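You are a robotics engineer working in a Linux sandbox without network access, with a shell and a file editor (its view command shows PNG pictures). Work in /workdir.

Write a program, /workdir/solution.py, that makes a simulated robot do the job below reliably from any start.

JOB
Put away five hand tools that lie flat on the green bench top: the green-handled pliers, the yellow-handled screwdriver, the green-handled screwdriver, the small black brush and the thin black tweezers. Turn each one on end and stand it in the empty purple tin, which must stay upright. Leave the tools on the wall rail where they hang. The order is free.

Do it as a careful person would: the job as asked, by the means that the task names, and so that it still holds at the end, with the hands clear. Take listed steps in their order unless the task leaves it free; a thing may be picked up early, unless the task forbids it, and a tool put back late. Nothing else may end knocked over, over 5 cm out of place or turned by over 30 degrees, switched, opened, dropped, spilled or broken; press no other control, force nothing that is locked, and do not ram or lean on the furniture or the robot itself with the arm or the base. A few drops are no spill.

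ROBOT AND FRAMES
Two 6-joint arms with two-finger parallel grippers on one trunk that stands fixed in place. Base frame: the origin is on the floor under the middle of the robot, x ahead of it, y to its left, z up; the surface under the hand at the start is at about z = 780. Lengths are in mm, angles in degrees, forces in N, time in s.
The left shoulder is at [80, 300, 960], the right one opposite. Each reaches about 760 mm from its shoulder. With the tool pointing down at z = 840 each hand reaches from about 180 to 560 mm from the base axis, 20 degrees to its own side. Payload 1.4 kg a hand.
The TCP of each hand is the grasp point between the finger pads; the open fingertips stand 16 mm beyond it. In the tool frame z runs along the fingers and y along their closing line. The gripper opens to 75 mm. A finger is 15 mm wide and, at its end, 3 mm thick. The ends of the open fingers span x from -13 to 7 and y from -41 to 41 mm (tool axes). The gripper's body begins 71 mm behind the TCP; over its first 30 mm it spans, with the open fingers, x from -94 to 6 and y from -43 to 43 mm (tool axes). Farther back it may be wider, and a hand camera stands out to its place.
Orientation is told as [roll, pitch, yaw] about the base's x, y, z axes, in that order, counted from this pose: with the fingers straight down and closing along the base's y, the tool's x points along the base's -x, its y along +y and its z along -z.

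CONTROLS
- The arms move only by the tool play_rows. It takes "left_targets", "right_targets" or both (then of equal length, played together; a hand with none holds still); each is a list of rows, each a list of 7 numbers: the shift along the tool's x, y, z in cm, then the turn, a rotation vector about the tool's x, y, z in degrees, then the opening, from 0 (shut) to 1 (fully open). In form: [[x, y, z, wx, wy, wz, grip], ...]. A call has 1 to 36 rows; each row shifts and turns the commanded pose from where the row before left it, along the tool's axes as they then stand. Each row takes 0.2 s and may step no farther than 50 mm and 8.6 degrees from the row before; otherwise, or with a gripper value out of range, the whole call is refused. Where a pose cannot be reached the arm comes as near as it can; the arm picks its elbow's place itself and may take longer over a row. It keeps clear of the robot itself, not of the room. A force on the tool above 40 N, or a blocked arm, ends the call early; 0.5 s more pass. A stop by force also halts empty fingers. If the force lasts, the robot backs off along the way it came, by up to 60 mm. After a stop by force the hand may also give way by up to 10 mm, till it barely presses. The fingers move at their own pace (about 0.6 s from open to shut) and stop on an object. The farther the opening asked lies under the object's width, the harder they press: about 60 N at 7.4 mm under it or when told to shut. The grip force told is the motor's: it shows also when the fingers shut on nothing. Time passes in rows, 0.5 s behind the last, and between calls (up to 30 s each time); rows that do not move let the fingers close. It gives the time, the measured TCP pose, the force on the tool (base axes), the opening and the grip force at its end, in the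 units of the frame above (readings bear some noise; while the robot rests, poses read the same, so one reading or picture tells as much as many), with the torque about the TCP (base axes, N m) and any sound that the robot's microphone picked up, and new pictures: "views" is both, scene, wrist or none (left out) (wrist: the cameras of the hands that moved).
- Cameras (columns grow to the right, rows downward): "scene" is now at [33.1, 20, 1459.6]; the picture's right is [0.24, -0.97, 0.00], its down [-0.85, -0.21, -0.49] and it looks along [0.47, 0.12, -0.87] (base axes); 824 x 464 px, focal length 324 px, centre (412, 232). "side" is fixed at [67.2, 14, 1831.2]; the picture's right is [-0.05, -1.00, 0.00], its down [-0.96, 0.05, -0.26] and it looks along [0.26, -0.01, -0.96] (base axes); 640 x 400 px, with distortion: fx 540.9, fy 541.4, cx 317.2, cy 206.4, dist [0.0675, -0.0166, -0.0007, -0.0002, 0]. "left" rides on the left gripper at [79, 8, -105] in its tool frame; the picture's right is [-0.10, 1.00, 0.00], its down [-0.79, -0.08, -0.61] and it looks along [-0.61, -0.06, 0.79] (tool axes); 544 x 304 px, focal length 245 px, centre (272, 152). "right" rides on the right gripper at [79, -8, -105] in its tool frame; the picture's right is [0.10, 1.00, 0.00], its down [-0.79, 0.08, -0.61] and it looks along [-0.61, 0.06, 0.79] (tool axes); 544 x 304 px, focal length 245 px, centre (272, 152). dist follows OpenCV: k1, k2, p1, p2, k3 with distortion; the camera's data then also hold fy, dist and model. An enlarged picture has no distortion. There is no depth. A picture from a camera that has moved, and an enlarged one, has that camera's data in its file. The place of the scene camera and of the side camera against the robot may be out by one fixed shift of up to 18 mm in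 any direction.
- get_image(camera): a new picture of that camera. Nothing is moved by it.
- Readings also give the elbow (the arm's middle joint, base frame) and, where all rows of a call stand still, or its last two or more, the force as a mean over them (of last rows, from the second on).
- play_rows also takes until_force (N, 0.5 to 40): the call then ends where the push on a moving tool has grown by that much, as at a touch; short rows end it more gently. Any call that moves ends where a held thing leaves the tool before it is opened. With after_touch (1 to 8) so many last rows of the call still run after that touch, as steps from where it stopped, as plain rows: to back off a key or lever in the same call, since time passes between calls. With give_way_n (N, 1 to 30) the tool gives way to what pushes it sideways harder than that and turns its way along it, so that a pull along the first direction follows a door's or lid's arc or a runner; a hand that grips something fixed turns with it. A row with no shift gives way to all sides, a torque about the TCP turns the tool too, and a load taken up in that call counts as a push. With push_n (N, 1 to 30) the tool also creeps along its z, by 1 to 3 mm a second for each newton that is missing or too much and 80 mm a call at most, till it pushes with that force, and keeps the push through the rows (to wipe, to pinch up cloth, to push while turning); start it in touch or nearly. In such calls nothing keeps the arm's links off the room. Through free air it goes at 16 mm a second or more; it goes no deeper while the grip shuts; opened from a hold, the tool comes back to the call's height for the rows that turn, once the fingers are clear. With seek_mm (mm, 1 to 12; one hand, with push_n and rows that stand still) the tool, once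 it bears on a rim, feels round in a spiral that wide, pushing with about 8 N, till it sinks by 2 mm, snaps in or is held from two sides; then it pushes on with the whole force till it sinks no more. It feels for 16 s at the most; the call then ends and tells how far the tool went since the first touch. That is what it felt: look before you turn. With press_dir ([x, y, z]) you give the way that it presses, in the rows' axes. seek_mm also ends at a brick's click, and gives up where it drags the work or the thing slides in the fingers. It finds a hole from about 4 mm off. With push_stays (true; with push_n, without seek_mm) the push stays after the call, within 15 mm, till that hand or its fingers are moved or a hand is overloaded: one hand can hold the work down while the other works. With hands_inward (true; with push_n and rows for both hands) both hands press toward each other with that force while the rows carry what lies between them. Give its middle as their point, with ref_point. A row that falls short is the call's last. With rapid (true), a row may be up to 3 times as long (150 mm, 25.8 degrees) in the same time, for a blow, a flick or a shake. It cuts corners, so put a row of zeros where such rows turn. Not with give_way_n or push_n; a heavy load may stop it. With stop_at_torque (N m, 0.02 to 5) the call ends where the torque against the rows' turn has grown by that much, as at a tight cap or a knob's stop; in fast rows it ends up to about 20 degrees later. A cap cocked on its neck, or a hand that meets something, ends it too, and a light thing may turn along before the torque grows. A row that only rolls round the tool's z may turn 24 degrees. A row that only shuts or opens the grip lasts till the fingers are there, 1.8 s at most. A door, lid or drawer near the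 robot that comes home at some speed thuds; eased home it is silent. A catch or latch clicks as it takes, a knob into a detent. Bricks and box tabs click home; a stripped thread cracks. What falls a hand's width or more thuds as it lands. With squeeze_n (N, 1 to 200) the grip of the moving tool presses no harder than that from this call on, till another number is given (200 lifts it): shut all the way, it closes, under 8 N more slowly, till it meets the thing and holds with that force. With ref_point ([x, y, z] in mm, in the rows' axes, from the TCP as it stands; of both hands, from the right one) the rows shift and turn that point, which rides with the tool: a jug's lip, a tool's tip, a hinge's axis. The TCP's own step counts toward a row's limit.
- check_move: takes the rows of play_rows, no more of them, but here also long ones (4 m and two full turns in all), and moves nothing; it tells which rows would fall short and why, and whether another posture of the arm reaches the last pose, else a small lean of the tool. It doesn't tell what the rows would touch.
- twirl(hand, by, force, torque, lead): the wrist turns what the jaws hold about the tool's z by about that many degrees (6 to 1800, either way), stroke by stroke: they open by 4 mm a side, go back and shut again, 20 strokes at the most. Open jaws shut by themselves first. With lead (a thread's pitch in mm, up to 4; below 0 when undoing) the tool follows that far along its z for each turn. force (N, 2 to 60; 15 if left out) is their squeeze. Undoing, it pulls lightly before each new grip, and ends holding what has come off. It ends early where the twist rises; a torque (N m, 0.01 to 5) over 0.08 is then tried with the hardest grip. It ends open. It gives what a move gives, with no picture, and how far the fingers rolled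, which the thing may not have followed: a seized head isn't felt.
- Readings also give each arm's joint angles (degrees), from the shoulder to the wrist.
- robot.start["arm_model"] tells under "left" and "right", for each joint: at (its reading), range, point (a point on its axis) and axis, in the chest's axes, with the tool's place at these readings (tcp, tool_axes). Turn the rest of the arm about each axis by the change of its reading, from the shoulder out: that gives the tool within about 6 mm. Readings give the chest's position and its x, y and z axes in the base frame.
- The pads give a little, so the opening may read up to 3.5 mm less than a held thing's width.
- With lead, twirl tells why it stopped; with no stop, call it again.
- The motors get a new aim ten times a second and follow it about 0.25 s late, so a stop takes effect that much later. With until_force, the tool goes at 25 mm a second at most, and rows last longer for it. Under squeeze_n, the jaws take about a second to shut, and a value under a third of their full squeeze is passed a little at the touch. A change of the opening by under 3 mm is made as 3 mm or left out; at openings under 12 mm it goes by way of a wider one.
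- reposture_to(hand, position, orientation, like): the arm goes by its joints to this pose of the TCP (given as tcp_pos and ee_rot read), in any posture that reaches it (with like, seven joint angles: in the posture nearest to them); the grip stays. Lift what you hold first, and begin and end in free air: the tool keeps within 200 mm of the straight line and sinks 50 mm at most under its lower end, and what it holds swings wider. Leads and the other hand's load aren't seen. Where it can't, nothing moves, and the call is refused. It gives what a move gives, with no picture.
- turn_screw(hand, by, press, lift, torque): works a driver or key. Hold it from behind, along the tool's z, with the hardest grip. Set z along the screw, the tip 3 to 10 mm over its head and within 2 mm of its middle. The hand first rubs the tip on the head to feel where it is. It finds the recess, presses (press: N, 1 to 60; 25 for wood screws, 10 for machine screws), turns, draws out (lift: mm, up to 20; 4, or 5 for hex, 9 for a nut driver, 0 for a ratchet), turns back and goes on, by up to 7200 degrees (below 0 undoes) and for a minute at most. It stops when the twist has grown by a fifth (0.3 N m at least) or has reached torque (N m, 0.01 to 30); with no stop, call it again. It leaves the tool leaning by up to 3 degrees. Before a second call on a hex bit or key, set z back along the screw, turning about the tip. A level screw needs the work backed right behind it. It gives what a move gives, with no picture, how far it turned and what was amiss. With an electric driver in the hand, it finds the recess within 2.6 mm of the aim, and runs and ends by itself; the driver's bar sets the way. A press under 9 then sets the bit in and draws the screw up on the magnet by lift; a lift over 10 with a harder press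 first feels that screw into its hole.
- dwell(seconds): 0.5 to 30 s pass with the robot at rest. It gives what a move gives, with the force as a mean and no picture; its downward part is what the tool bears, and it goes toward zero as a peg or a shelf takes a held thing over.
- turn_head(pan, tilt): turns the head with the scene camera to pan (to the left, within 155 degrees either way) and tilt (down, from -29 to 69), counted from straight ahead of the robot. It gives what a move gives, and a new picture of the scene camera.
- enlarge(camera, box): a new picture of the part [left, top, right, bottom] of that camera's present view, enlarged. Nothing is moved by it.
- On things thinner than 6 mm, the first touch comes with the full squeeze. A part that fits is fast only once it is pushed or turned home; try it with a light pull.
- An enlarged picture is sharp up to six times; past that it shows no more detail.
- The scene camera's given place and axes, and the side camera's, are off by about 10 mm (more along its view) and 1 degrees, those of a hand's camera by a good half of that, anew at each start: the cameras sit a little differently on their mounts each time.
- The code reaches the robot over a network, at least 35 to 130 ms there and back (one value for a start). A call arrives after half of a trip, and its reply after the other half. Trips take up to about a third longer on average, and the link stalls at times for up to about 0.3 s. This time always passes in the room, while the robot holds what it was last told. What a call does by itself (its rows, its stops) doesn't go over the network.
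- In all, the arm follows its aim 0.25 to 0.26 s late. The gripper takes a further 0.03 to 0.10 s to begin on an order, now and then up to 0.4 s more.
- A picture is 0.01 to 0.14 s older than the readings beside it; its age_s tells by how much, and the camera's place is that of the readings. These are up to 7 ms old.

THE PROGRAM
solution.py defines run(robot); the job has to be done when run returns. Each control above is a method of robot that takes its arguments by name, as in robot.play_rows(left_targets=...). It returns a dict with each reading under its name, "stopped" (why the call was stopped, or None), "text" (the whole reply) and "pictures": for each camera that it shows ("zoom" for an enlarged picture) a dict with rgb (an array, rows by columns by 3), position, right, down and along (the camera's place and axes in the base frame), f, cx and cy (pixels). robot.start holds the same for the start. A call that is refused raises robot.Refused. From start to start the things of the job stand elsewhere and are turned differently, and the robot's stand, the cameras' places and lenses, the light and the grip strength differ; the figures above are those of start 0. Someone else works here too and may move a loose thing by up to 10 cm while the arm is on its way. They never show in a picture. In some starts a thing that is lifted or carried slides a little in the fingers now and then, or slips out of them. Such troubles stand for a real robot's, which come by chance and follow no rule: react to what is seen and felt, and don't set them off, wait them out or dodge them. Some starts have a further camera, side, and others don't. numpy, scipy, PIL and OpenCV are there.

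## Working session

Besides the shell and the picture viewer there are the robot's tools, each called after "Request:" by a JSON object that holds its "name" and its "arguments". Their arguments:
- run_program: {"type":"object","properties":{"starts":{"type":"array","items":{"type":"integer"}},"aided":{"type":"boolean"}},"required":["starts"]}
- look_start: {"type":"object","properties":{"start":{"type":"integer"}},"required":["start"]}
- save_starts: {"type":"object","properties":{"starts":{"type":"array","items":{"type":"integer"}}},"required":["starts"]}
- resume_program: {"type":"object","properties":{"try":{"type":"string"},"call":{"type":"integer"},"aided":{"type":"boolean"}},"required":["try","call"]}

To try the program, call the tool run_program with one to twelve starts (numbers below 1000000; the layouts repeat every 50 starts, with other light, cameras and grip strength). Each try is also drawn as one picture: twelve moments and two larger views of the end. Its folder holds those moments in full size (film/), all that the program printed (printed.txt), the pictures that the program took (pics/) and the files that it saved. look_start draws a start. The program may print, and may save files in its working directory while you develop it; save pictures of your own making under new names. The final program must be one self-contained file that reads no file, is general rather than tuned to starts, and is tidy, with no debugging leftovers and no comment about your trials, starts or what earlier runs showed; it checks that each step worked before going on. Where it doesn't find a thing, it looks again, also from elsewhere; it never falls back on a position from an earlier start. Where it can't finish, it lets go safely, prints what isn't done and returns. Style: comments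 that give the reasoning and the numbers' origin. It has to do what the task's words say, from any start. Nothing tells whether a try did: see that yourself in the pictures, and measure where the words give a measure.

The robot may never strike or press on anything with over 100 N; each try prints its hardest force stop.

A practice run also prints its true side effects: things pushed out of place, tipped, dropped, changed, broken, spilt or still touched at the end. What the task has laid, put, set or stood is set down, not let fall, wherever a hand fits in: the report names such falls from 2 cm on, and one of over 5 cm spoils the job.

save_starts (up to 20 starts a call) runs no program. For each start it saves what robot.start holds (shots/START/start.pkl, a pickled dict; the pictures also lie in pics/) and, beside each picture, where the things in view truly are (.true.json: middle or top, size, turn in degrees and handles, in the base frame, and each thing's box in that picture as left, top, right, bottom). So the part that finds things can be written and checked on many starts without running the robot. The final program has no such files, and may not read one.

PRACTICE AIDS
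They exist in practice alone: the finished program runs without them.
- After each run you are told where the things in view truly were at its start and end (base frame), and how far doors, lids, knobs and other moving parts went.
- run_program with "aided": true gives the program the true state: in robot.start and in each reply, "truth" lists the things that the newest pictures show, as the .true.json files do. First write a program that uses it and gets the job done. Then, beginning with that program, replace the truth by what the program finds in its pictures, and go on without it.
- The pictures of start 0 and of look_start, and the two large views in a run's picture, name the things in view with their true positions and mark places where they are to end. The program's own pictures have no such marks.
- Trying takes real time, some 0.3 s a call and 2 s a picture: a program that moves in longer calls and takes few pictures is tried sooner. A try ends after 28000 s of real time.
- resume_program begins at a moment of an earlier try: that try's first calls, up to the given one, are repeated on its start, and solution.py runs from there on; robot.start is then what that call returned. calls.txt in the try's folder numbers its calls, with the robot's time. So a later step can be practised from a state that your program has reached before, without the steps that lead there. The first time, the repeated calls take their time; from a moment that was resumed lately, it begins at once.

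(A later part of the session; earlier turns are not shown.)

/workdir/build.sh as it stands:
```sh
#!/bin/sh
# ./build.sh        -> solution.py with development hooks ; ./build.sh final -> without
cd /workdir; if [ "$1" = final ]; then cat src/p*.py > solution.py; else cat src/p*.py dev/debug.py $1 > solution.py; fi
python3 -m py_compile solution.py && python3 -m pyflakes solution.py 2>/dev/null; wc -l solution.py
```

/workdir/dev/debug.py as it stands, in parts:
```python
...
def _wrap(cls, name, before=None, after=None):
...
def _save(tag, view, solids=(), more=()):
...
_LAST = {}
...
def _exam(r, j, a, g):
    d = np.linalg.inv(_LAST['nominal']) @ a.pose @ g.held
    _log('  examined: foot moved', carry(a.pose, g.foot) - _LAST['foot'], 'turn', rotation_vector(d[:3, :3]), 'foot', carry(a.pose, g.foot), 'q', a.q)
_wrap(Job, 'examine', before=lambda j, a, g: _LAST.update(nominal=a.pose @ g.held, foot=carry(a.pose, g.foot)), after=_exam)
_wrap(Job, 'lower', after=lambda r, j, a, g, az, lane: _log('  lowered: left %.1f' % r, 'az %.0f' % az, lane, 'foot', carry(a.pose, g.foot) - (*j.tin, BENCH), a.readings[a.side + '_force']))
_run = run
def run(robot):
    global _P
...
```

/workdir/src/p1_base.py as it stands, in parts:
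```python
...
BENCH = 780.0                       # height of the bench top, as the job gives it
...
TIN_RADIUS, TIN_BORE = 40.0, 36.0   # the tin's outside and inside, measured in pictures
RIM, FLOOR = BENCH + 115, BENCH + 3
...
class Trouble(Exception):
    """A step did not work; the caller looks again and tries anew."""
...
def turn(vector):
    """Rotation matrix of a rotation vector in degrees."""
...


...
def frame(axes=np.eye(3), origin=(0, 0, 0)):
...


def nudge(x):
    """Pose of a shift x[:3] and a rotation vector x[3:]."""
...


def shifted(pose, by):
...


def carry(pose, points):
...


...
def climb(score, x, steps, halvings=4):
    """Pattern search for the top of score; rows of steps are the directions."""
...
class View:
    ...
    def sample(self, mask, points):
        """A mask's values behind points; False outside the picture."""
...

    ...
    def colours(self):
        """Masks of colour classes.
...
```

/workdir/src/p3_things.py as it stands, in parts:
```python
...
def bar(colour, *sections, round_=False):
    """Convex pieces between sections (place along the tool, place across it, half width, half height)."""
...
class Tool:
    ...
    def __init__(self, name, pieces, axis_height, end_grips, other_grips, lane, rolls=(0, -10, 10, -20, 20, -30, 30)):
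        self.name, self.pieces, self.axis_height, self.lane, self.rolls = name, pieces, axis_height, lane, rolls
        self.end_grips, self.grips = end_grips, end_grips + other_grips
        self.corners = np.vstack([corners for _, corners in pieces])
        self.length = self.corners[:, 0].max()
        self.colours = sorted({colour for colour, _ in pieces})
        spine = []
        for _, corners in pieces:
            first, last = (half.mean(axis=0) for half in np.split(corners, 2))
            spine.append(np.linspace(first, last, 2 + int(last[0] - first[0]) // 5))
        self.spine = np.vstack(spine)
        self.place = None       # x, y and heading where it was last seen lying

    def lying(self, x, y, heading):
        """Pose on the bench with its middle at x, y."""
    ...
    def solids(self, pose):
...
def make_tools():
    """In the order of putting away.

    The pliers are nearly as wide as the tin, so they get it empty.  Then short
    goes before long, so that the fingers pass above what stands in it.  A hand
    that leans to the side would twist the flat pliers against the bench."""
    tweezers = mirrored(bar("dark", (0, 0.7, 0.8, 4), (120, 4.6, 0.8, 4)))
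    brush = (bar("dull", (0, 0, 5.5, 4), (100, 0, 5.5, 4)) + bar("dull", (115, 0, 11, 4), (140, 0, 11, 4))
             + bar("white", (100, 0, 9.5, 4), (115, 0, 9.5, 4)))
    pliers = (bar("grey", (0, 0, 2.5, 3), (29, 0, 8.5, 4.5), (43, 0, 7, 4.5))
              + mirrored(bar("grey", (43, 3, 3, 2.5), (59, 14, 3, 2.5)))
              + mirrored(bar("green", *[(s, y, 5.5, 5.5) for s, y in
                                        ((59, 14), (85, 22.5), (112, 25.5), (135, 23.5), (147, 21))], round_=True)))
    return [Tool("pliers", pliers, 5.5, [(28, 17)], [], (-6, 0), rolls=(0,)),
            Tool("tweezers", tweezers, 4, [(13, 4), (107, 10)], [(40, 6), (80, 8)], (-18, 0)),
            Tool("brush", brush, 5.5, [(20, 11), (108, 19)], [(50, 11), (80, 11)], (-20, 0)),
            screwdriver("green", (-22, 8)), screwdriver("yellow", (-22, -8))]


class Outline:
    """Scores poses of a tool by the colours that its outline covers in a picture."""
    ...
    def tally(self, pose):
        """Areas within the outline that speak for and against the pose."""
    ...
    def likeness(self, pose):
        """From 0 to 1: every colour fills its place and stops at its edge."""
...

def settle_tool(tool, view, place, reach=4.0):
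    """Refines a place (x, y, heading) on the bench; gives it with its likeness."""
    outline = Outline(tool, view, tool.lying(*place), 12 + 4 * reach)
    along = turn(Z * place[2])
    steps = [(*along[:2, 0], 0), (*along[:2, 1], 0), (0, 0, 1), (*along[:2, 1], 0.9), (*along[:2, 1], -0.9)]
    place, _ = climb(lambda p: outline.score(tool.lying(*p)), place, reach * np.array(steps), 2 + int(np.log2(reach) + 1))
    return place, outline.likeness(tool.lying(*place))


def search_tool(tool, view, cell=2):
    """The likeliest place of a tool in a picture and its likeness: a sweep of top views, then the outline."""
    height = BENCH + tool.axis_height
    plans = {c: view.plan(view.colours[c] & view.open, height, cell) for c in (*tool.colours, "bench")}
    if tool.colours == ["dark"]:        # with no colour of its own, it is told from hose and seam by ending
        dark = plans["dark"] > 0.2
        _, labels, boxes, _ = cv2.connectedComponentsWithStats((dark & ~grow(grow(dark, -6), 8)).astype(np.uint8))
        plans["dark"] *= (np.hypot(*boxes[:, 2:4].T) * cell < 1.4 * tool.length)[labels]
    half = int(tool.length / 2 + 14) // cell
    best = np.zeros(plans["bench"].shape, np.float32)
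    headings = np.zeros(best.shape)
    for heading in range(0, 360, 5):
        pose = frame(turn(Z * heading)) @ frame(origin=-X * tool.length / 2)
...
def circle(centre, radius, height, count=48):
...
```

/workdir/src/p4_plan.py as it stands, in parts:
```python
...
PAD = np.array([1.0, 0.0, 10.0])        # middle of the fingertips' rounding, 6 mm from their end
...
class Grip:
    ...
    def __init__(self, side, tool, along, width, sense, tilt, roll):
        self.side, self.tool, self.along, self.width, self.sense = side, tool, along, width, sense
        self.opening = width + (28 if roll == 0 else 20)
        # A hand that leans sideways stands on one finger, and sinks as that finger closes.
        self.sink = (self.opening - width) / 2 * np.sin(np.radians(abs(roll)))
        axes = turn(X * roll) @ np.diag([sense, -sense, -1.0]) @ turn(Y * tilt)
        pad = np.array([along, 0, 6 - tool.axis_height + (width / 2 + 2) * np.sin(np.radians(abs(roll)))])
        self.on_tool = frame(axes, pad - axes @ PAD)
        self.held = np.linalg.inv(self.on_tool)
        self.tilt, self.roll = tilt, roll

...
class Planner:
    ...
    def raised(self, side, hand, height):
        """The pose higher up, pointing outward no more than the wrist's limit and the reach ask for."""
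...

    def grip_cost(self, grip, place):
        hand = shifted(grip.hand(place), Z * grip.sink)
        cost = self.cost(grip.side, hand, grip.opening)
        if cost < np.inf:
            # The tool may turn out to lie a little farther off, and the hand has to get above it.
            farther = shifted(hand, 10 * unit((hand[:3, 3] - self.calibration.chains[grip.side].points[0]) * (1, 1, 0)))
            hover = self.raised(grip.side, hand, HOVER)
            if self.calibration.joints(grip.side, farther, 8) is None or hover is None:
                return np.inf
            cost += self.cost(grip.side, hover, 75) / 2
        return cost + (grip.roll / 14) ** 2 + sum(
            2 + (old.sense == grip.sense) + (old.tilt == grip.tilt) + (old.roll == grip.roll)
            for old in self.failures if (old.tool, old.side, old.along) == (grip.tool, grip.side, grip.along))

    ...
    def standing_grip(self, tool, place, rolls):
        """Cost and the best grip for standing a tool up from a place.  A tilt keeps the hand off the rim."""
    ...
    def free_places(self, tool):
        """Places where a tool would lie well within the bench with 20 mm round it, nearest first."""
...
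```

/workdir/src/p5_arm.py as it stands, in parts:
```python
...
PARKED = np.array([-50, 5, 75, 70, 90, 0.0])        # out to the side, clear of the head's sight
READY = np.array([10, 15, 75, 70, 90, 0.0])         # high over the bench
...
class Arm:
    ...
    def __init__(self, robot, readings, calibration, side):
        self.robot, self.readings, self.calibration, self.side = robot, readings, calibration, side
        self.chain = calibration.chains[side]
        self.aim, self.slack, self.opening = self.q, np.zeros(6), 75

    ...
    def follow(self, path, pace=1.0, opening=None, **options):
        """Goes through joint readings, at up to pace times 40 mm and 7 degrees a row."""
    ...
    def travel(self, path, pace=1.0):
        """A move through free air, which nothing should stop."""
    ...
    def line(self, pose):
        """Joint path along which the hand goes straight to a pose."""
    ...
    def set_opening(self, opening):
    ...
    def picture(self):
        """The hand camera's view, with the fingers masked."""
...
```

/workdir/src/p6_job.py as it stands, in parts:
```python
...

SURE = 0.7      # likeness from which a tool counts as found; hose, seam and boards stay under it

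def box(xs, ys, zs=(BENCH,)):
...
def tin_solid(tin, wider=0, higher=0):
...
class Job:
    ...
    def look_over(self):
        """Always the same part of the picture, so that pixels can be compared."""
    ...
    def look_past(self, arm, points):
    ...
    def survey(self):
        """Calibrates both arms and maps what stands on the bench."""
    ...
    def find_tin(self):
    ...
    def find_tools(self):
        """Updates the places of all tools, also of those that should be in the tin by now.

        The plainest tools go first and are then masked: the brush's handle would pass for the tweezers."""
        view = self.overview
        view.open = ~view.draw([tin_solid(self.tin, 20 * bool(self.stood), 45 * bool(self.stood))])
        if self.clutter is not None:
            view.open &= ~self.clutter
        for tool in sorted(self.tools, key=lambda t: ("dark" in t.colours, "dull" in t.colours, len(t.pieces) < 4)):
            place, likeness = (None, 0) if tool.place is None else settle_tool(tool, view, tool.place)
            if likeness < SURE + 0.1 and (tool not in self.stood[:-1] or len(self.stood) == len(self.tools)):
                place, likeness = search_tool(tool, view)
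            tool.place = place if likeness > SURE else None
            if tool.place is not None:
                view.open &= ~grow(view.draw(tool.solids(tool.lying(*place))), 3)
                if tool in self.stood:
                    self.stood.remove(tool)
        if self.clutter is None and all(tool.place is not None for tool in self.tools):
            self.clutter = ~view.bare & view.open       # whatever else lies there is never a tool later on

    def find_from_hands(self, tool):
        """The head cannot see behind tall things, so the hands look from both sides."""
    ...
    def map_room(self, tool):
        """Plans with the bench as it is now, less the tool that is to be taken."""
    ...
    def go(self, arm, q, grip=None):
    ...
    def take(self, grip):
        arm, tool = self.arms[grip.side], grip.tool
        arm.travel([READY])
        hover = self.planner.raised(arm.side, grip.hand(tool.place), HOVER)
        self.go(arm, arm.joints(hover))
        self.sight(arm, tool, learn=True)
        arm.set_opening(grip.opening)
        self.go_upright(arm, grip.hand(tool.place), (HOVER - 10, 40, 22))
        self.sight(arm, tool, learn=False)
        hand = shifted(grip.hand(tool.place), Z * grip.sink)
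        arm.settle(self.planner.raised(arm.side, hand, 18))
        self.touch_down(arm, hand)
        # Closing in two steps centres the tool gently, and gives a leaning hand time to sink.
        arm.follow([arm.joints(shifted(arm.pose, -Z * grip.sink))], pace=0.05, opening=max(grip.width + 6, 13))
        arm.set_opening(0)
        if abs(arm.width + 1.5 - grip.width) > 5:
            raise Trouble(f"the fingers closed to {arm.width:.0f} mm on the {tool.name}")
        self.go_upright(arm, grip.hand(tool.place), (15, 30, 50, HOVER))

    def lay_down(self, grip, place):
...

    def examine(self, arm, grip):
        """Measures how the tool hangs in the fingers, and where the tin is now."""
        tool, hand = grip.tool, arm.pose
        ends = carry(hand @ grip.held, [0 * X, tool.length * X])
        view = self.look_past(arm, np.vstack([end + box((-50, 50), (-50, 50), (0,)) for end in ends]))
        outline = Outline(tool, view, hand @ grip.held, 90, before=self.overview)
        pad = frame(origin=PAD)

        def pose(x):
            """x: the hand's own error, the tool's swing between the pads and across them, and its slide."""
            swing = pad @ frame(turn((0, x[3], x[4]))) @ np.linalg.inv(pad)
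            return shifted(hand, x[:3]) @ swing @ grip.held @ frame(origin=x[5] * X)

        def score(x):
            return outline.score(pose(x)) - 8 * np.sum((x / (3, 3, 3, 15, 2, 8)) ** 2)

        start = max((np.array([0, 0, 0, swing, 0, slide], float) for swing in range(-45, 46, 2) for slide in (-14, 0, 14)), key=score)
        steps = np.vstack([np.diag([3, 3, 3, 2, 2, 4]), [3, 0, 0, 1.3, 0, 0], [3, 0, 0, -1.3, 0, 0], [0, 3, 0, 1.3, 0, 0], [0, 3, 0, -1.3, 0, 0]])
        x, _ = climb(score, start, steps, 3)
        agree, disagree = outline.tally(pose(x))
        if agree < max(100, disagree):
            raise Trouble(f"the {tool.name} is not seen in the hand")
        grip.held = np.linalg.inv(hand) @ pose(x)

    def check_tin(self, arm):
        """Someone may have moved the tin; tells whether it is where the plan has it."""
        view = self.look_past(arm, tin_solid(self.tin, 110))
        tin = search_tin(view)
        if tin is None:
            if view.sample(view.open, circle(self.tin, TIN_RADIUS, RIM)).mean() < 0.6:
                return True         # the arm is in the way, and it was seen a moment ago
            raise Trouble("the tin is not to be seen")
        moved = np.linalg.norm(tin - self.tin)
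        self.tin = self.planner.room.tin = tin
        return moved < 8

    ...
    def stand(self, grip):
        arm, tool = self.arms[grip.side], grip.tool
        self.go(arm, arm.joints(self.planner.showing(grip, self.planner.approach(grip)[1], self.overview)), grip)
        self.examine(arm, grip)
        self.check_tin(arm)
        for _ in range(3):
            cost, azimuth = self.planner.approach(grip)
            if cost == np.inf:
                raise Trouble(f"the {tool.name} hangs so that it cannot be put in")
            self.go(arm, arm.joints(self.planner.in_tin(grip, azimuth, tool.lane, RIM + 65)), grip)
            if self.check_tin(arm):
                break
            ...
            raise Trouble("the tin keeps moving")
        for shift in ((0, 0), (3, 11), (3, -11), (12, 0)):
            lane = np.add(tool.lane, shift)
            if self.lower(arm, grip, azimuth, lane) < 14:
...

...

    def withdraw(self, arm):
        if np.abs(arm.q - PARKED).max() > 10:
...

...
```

View /workdir/v/a.png

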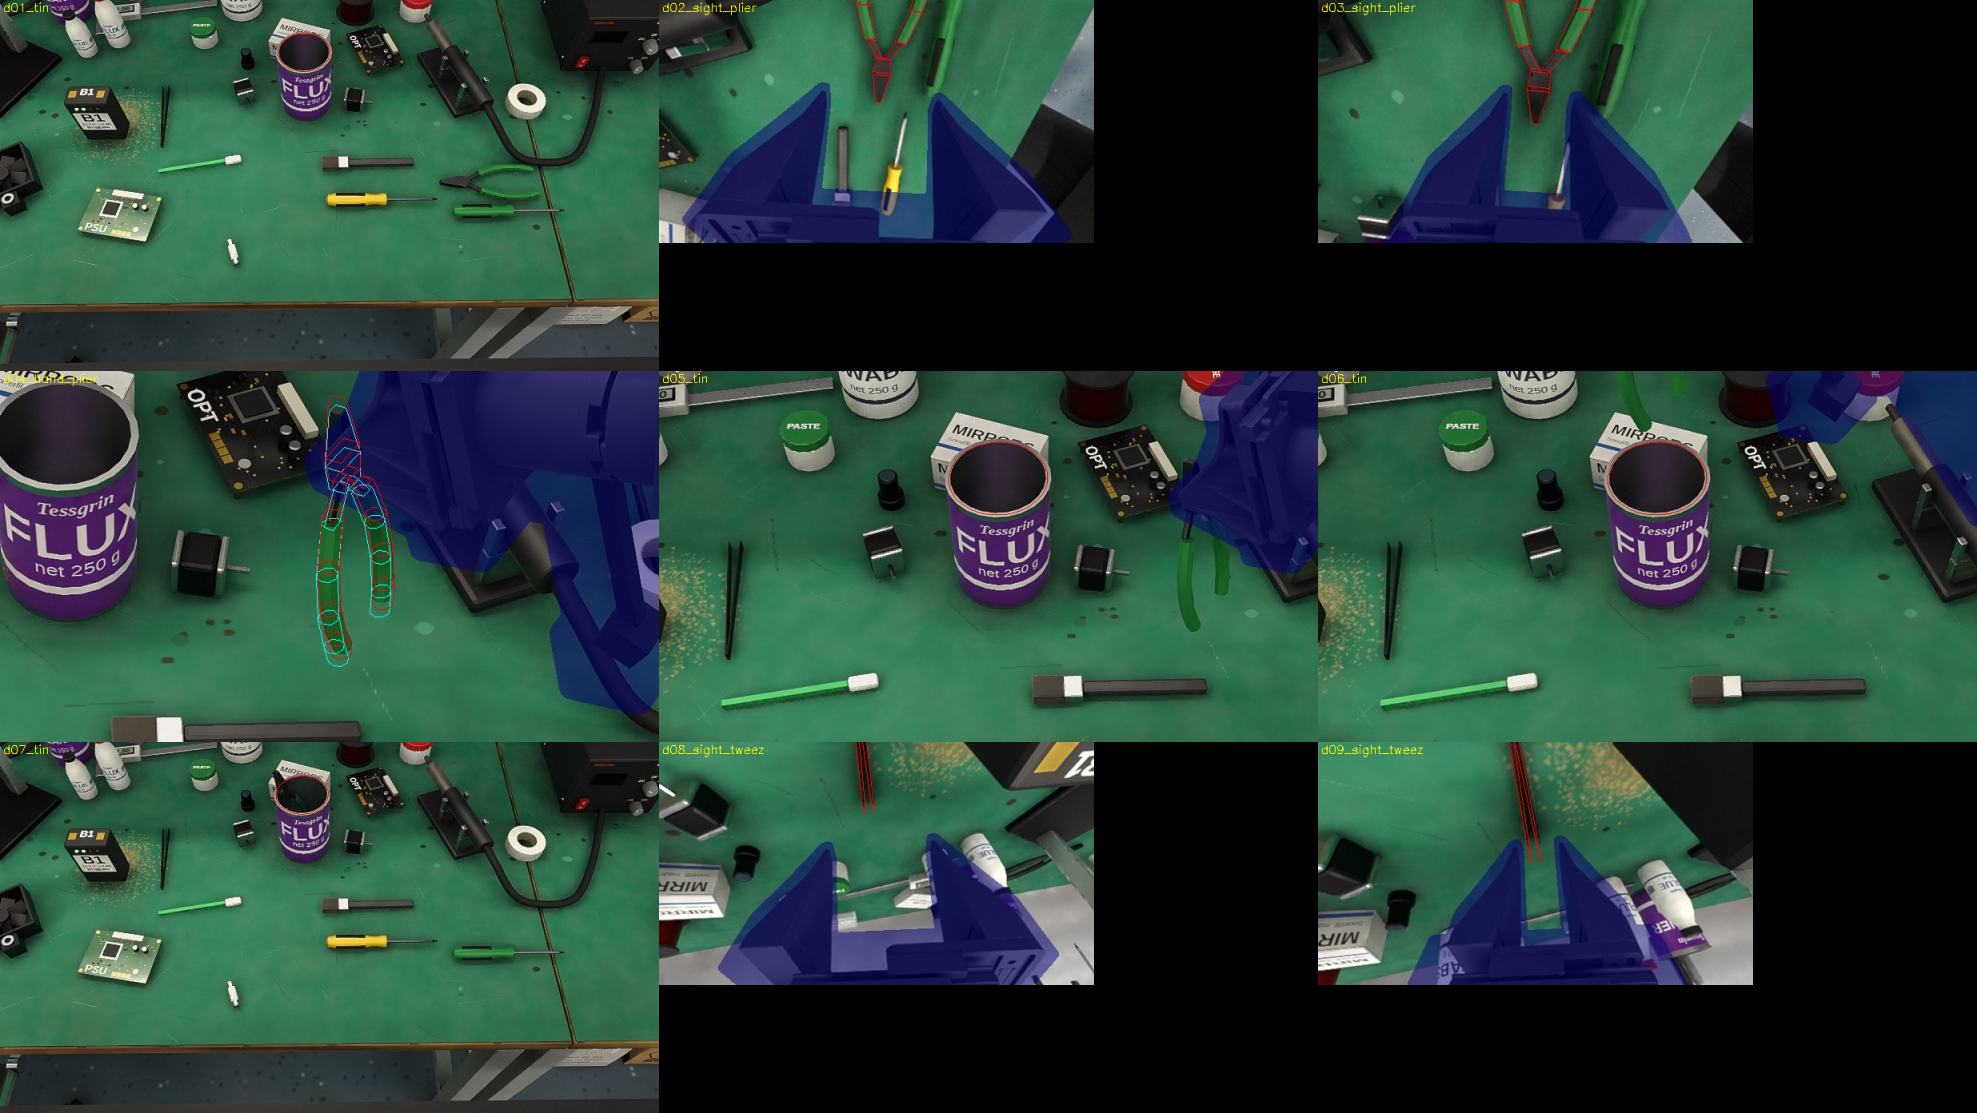

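View /workdir/runs/006_start8/film.png

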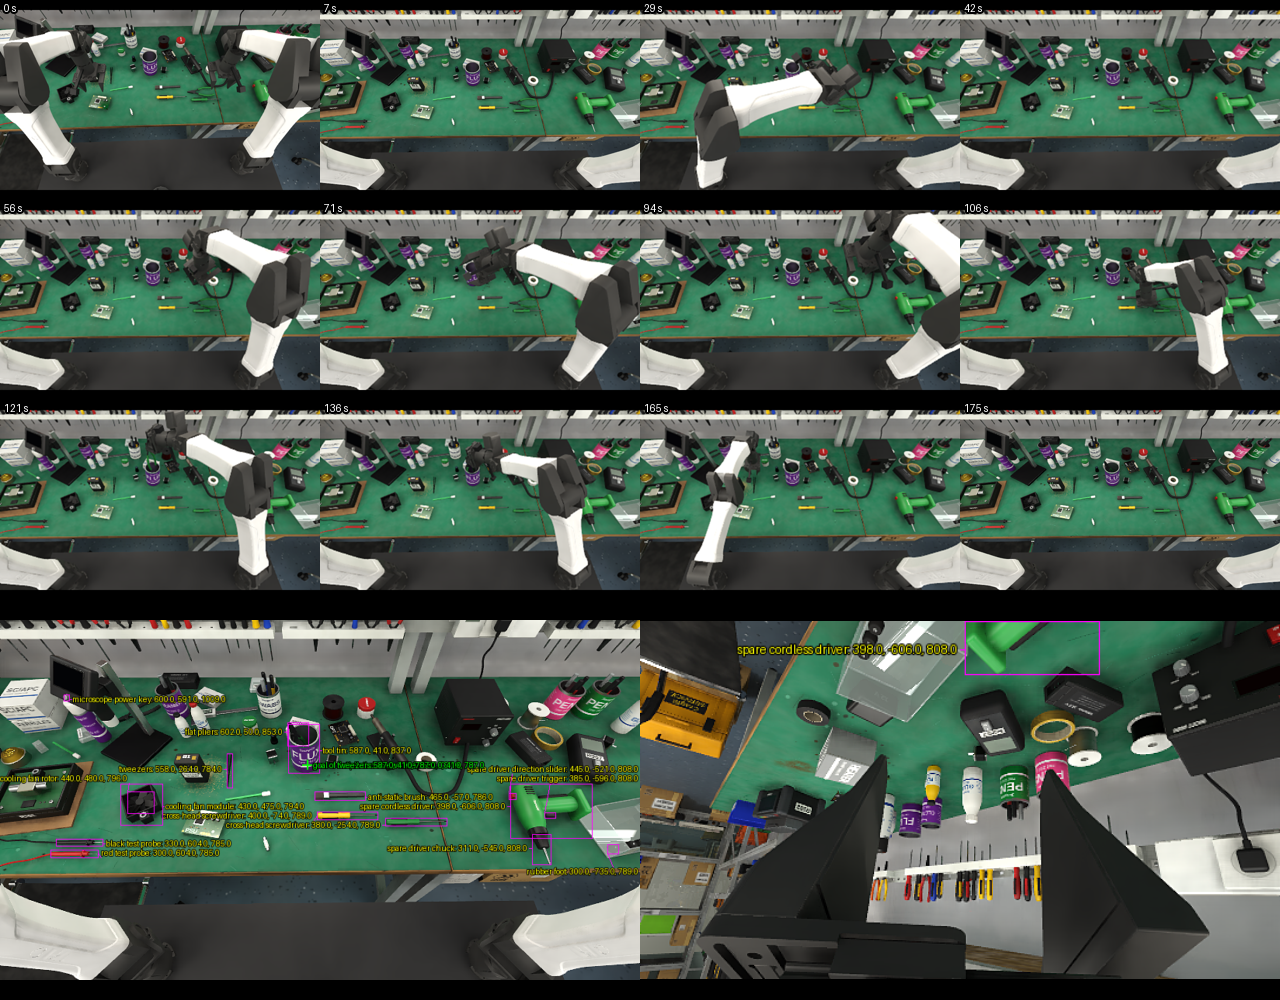

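```bash
cd /workdir/runs/006_start8; ls pics | grep png | tr '\n' ' '; sed -n 44,72p calls.txt | cut -c1-150; python3 - <<'E'
import cv2,glob,numpy as np
a=cv2.imread('d04_hand_plier.jpg')[20:400,330:560]; 
b=cv2.imread(sorted(glob.glob('pics/05[01]_*png'))[0])[20:400,330:560]
c=cv2.imread(sorted(glob.glob('pics/07[56]_*png'))[0])[30:182,340:432]
cv2.imwrite('../../v/a.png',np.hstack([cv2.resize(i,(575,950),interpolation=cv2.INTER_CUBIC) for i in(a,b,c)]))
E
```

```text
000_left.png 000_right.png 000_scene.png 000_side.png 004_scene.png 005_zoom.png 006_zoom.png 007_zoom.png 008_zoom.png 011_left.png 014_left.png 017_left.png 019_left.png 022_left.png 025_left.png 030_right.png 033_right.png 036_right.png 038_right.png 041_right.png 044_right.png 047_zoom.png 052_right.png 056_right.png 067_zoom.png 068_zoom.png 070_zoom.png 096_zoom.png 100_left.png 103_left.png 44 102.2 s play_rows
45 103.2 s play_rows
46 105.9 s play_rows
47 107.1 s play_rows
48 108.3 s play_rows
49 110.0 s play_rows
50 114.9 s play_rows
51 115.0 s enlarge
52 115.2 s enlarge
53 118.5 s play_rows
54 118.5 s enlarge
55 120.4 s play_rows
56 121.3 s play_rows
57 122.3 s play_rows
58 123.3 s play_rows
59 124.3 s play_rows
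60 125.7 s play_rows
61 126.9 s play_rows
62 127.9 s play_rows
63 128.8 s play_rows
64 129.8 s play_rows
65 130.8 s play_rows
66 132.6 s play_rows
67 134.5 s play_rows
68 136.4 s play_rows
69 138.3 s play_rows
70 139.5 s play_rows
71 141.5 s play_rows
72 142.9 s play_rowsTraceback (most recent call last):
  File "<stdin>", line 3, in <module>
IndexError: list index out of range
```

View /workdir/v/a.png

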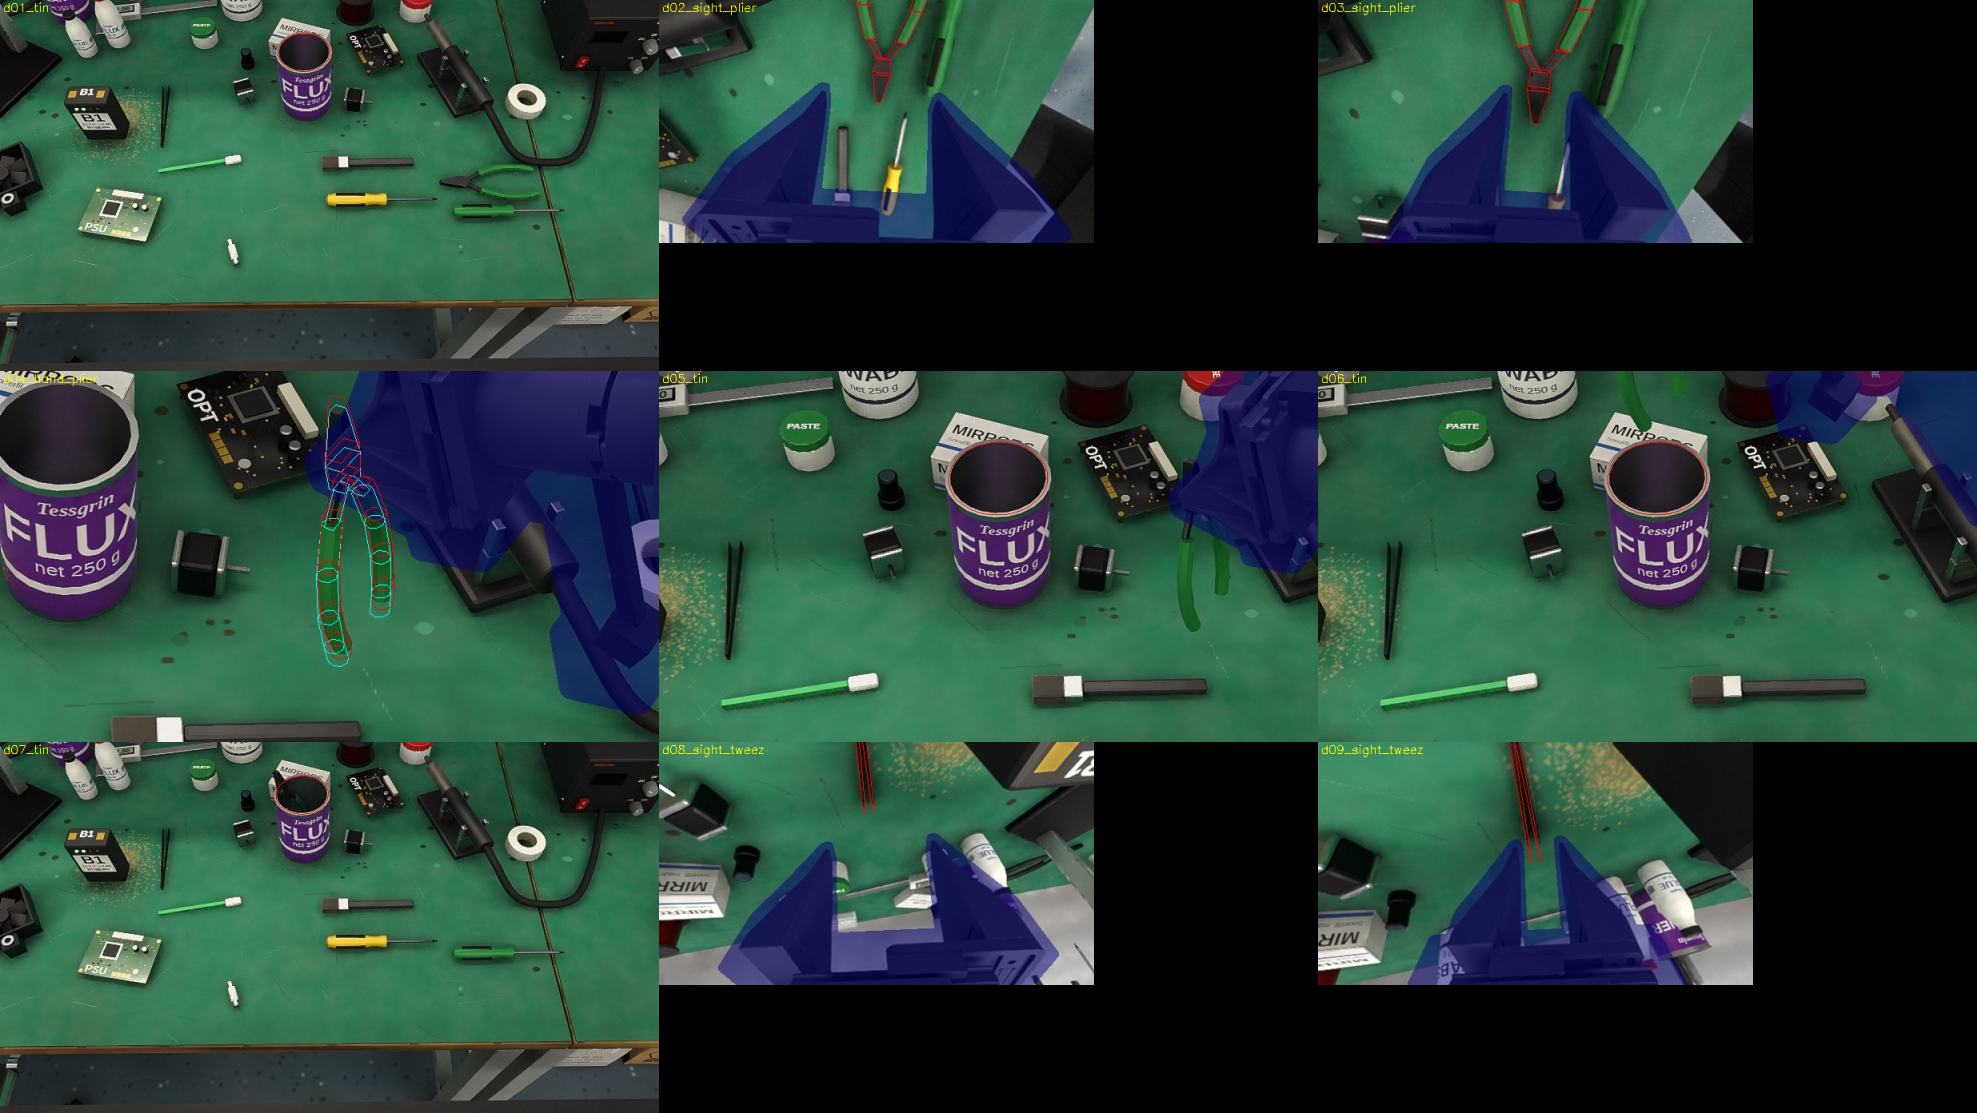

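```bash
cd /workdir/runs/006_start8; python3 - <<'E'
import cv2,glob,numpy as np
a=cv2.imread('d04_hand_plier.jpg')[20:400,330:560]; 
b=cv2.imread('pics/067_zoom.png')[20:400,330:560]
c=cv2.imread('pics/096_zoom.png')[20:172,340:432]
cv2.imwrite('../../v/a.png',np.hstack([cv2.resize(i,(414,684),interpolation=cv2.INTER_CUBIC) for i in(a,b,c)]))
E
```

```text
(no output)
```

View /workdir/v/a.png

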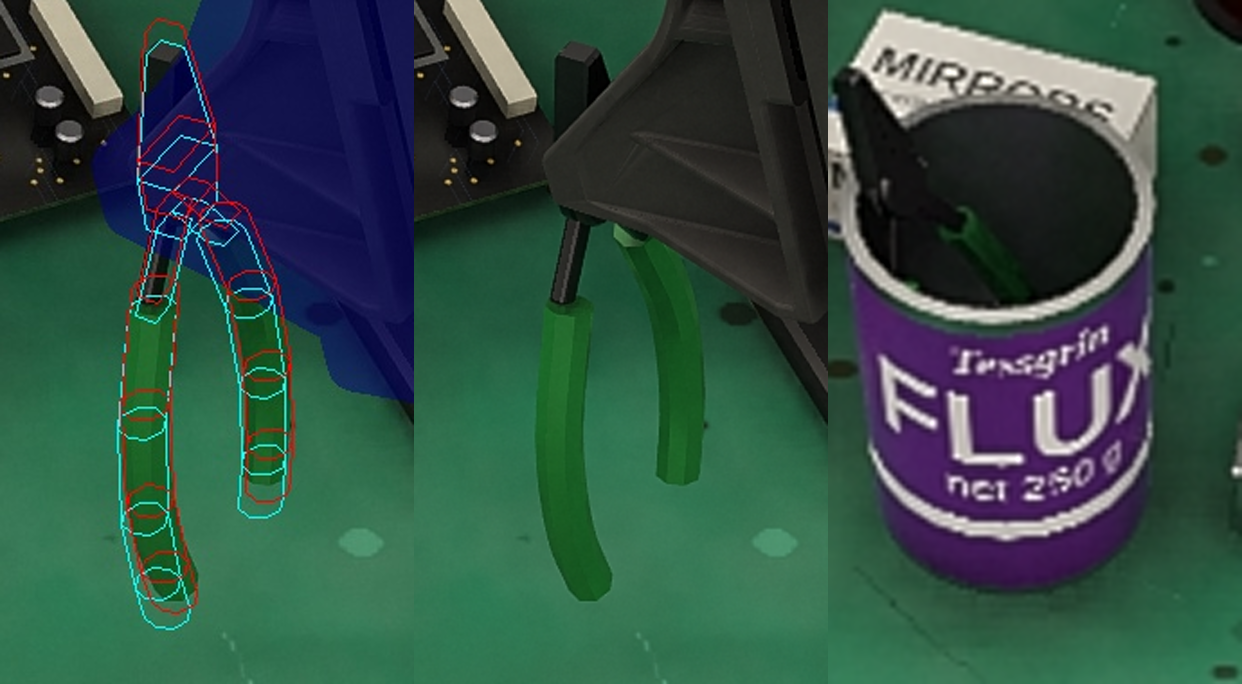

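```bash
cd /workdir
python3 - <<'E'
s=open('src/p3_things.py').read()
a=s.index("def settle_tool"); b=s.index("def search_tool")
s=s[:a]+'''def slide_to_ends(tool, view, place):
    """Slides a thin black tool's place along it, so that it ends where the black does."""
    stations = np.arange(-30, tool.length + 30)
    points = carry(tool.lying(*place), list(itertools.product(stations, (-3, 3), range(-7, 8))))[:, [0, 1, 2]]
    points = carry(tool.lying(*place), [(s, y, z) for s in stations for z in (-3, 3) for y in range(-7, 8)])
    black = view.sample(view.colours["dark"], points).reshape(len(stations), 2, -1).any(axis=2).all(axis=1)
    shown = view.sample(view.open, points).reshape(len(stations), -1).all(axis=1)
    slides = np.arange(-30, 31)
    fits = np.convolve(shown * np.where(black, 1, -1), np.ones(int(tool.length)), "valid") - 0.1 * np.abs(slides)
    return place + slides[fits.argmax()] * (turn(Z * place[2]) @ X)


def settle_tool(tool, view, place, reach=4.0):
    """Refines a place (x, y, heading) on the bench; gives it with its likeness."""
    outline = Outline(tool, view, tool.lying(*place), 30 + 4 * reach)
    along, across, _ = turn(Z * place[2]).T
    steps = [across, Z, across + 0.9 * Z, across - 0.9 * Z] + [along] * (not tool.plain)
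    place, _ = climb(lambda p: outline.score(tool.lying(*p)), place, reach * np.array(steps), 5)
    if tool.plain:      # its area says little about where it ends
        place = slide_to_ends(tool, view, place)
        place, _ = climb(lambda p: outline.score(tool.lying(*p)), place, steps, 3)
    return place, outline.likeness(tool.lying(*place))


'''+s[b:]
s=s.replace("""    points = carry(tool.lying(*place), list(itertools.product(stations, (-3, 3), range(-7, 8))))[:, [0, 1, 2]]\n""","")
s=s.replace("""        spine = []
""","""        self.plain = self.colours == ["dark"]
        spine = []
""")
s=s.replace("""    if tool.colours == ["dark"]:        # with""","""    if tool.plain:      # with""")
s=s.replace("""bar("dark", (0, 0.7, 0.8, 4), (120, 4.6, 0.8, 4))""","""bar("dark", (0, 0.8, 1, 4), (120, 4.8, 1, 4))""")
s=s.replace("[(13, 4), (107, 10)], [(40, 6), (80, 8)]","[(13, 3), (107, 5)], [(40, 4), (80, 5)]")
s=s.replace("(135, 23.5), (147, 21))","(132, 24), (145, 20.5))")
open('src/p3_things.py','w').write(s)

s=open('src/p6_job.py').read()
a=s.index("    def examine("); b=s.index("    def check_tin(")
s=s[:a]+'''    def examine(self, arm, grip):
        """Measures how the tool hangs in the fingers; it may have swung or slid on the way."""
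        tool, hand = grip.tool, arm.pose
        ends = carry(hand @ grip.held, [0 * X, tool.length * X])
        view = self.look_past(arm, np.vstack([end + box((-50, 50), (-50, 50), (0,)) for end in ends]))
        far = Outline(tool, view, hand @ grip.held, 90, before=self.overview)
        # The hand camera tells a skew from a slide, which the head cannot; but black is lost against the room.
        near = Outline(tool, arm.picture(), hand @ grip.held, 40) if {"green", "yellow"} & set(tool.colours) else None
        pad = frame(origin=PAD)

        def held(x):
            """x: the hand's own error; the tool's swing between the pads, its skew, and its slides."""
            return pad @ nudge((0, x[6], x[7], 0, x[3], x[4])) @ np.linalg.inv(pad) @ grip.held @ frame(origin=x[5] * X)

        def score(x):
            seen = far.score(shifted(hand @ held(x), x[:3])) + (near.score(hand @ held(x)) if near else 0)
            return seen - 8 * np.sum((x / (3, 3, 3, 15, 4, 8, 1, 3)) ** 2)

        unit_steps = np.eye(8)
        start = max((swing * unit_steps[3] + slide * unit_steps[5] for swing in range(-44, 45, 2) for slide in (-14, 0, 14)), key=score)
        steps = [*(unit_steps * (3, 3, 3, 2, 2, 4, 1, 2))]
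        steps += [3 * unit_steps[shift] + angle * unit_steps[spin] for shift in (0, 1) for spin in (3, 4) for angle in (-1.4, 1.4)]
        x, _ = climb(score, start, steps, 3)
        pose = shifted(hand @ held(x), x[:3])
        agree, disagree = far.tally(pose)
        if agree < max(100, disagree):
            raise Trouble(f"the {tool.name} is not seen in the hand")
        grip.held = np.linalg.inv(hand) @ pose

'''+s[b:]
s=s.replace("for shift in ((0, 0), (3, 11), (3, -11), (12, 0)):\n            lane = np.add(tool.lane, shift)","""# The room left beside the tool sets how far to the sides other lanes may be tried.
        aside = (TIN_BORE - tool.corners[:, 1].max()) / 3 + 4
        for shift in ((0, 0), (4, aside), (4, -aside), (12, 0)):
            lane = np.add(tool.lane, shift)""")
a=s.index("    def withdraw(")
s=s[:a]+'''    def let_go(self, grip):
        """After a mishap: gets the hand free and high, and puts down what it may still hold."""
        arm, tool = self.arms[grip.side], grip.tool
        foot = carry(arm.pose, grip.foot)
        shut, over_tin = arm.opening == 0, np.linalg.norm(foot[:2] - self.tin) < TIN_BORE and foot[2] < arm.pose[2, 3] - 60
        if shut and arm.pose[2, 3] < BENCH + 30:
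            arm.set_opening(grip.opening)
        rise = max(BENCH + 90 - arm.pose[2, 3], (RIM + 50 - foot[2]) * over_tin)
        if rise > 5:
            arm.follow(arm.line(self.planner.raised(arm.side, arm.pose, rise)), pace=0.4)
        if arm.opening == 0 and (arm.width > grip.width / 2 or (grip.width < 8 and not arm.lost)):
            for place in self.planner.free_places(tool):
                if self.planner.grip_cost(grip, place, failures=()) < 1 + (grip.roll / 14) ** 2:
                    return self.lay_down(grip, place)
        elif shut and over_tin:
            self.stood.append(tool)     # it slipped out over the tin; the next look tells if it lies outside

    def withdraw(self, arm):
        if np.abs(arm.q - PARKED).max() > 10:
            self.go(arm, READY)
            arm.travel([PARKED])
        arm.set_opening(75)

    def put_away(self, tool):
        """One attempt: stands the tool in the tin, or else brings it to where that can be done."""
        if tool.place is None:
            self.find_from_hands(tool)
        self.map_room(tool)
        cost, grip = self.planner.standing_grip(tool, tool.place, tool.rolls)
        goal = None
        if cost > 5:
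            fetch = self.planner.fetch(tool)
            if fetch[0] + 3 < cost:
                _, grip, goal = fetch
        if grip is None:
            raise Trouble(f"there is no room to get at the {tool.name}")
        try:
            self.take(grip)
            if goal is None:
                self.stand(grip)
            else:
                self.lay_down(grip, goal)
        except Trouble:
            self.failures.append(grip)
            self.let_go(grip)
            raise
        finally:
            self.withdraw(self.arms[grip.side])

    def work(self):
        self.survey()
        attempts = dict.fromkeys(self.tools, 0)
        for _ in range(ATTEMPTS * len(self.tools) + 1):
            self.find_tin()
            self.find_tools()
            waiting = [tool for tool in self.tools if tool not in self.stood and attempts[tool] < ATTEMPTS]
            if not waiting:
                return
            attempts[waiting[0]] += 1
            try:
                self.put_away(waiting[0])
            except Trouble as trouble:
                print(f"Looking again: {trouble}.")
            self.look_over()


def run(robot):
    job = Job(robot)
    try:
        job.work()
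    except Trouble as trouble:
        print(f"Stopped: {trouble}.")
    for tool in job.tools:
        if tool not in job.stood:
            print(f"Not done: {tool.name} not in the tin.")
'''
s=s.replace("SURE = 0.7 ","ATTEMPTS = 4\nSURE = 0.7 ")
s=s.replace('key=lambda t: ("dark" in t.colours,','key=lambda t: (t.plain,')
s=s.replace("        arm.set_opening(0)\n","        arm.set_opening(0)\n        arm.lost = False\n")
open('src/p6_job.py','w').write(s)
s=open('src/p4_plan.py').read()
s=s.replace("def grip_cost(self, grip, place):","def grip_cost(self, grip, place, failures=None):")
s=s.replace("for old in self.failures if","for old in (self.failures if failures is None else failures) if")
s=s.replace("self.opening = width + (28 if roll == 0 else 20)","self.opening = max(width, 10) + (26 if roll == 0 else 16)")
open('src/p4_plan.py','w').write(s)
s=open('src/p5_arm.py').read()
s=s.replace("self.aim, self.slack, self.opening = self.q, np.zeros(6), 75","self.aim, self.slack, self.opening, self.lost = self.q, np.zeros(6), 75, False")
open('src/p5_arm.py','w').write(s)
s=open('dev/debug.py').read()
s=s.replace("_run = run\n","""_wrap(Arm, 'picture', after=lambda r, a: _LAST.update(wrist=r))
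_lower = Job.lower
def _mouth(r, a, pose, within=2.0):
    if 'lowering' in _LAST:
        j, g = _LAST.pop('lowering'); v = j.look_past(a, tin_solid(j.tin, 20, 100))
        _save('mouth', v, g.tool.solids(a.pose @ g.held), [circle(j.tin, 38, RIM)])
_wrap(Job, 'lower', before=lambda j, a, g, az, lane: _LAST.update(lowering=(j, g)) if MOUTH else None)
_wrap(Arm, 'settle', after=_mouth)
MOUTH = True
_run = run
""")
s=s.replace("    d = np.linalg.inv(_LAST['nominal']) @ a.pose @ g.held\n","    d = np.linalg.inv(_LAST['nominal']) @ a.pose @ g.held\n    if {'green', 'yellow'} & set(g.tool.colours): _save('wrist', _LAST['wrist'], g.tool.solids(a.pose @ g.held))\n")
open('dev/debug.py','w').write(s)
E
./build.sh; cd dev; sed -i "s/^        other=.*//; s/,'other',.*/)/" t4.py; (timeout 200 python3 t4.py 0 4 5 > /tmp/a.txt) & (timeout 200 python3 t4.py 7 8 15 > /tmp/b.txt); wait; cat /tmp/a.txt /tmp/b.txt | grep -E "tin|twee|brush|Error"
```

```text
1468 solution.py
tin [427.1 -73. ] [-13.9  -3. ]
  tweezers [531.2 211.6 315.1] 0.88 [-5.8 -9.4] 1.0s
  brush [282.5 -50.  452.7] 0.94 [-12.5  -2. ] 1.6s
tin [ 415.6 -111.1] [-17.4   6.9]
  tweezers [549.3 232.8 343. ] 0.94 [-23.7  10.8] 0.9s
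  brush [231.1 -23.3 116.5] 0.93 [-19.9   3.7] 1.6s
tin [429.6 -24.5] [ 4.6 -0.5]
  tweezers [550.3 325.4 289.1] 0.83 [ 2.3 -0.6] 1.0s
  brush [265.5  10.3 313.1] 0.89 [ 3.5 -1.7] 1.5s
tin [559.8  41.6] [-13.2   2.6]
  tweezers [648.2 267.  107.8] 0.95 [-20.8   1. ] 0.9s
  brush [343.6 -57.   41.5] 0.85 [-10.4   1. ] 1.6s
tin [582.1  41. ] [-5.9  3. ]
  tweezers [551.  269.8   7.4] 0.88 [-7.   5.8] 1.0s
  brush [459.2 -53.5 450. ] 0.90 [-5.8  3.5] 1.5s
tin [536.2   8.4] [-7.8 13.4]
  tweezers [600.4 292.8 216.7] 0.81 [-15.6   9.8] 0.9s
  brush [397.5 114.7  24.8] 0.86 [-8.5  8.7] 1.5s
```

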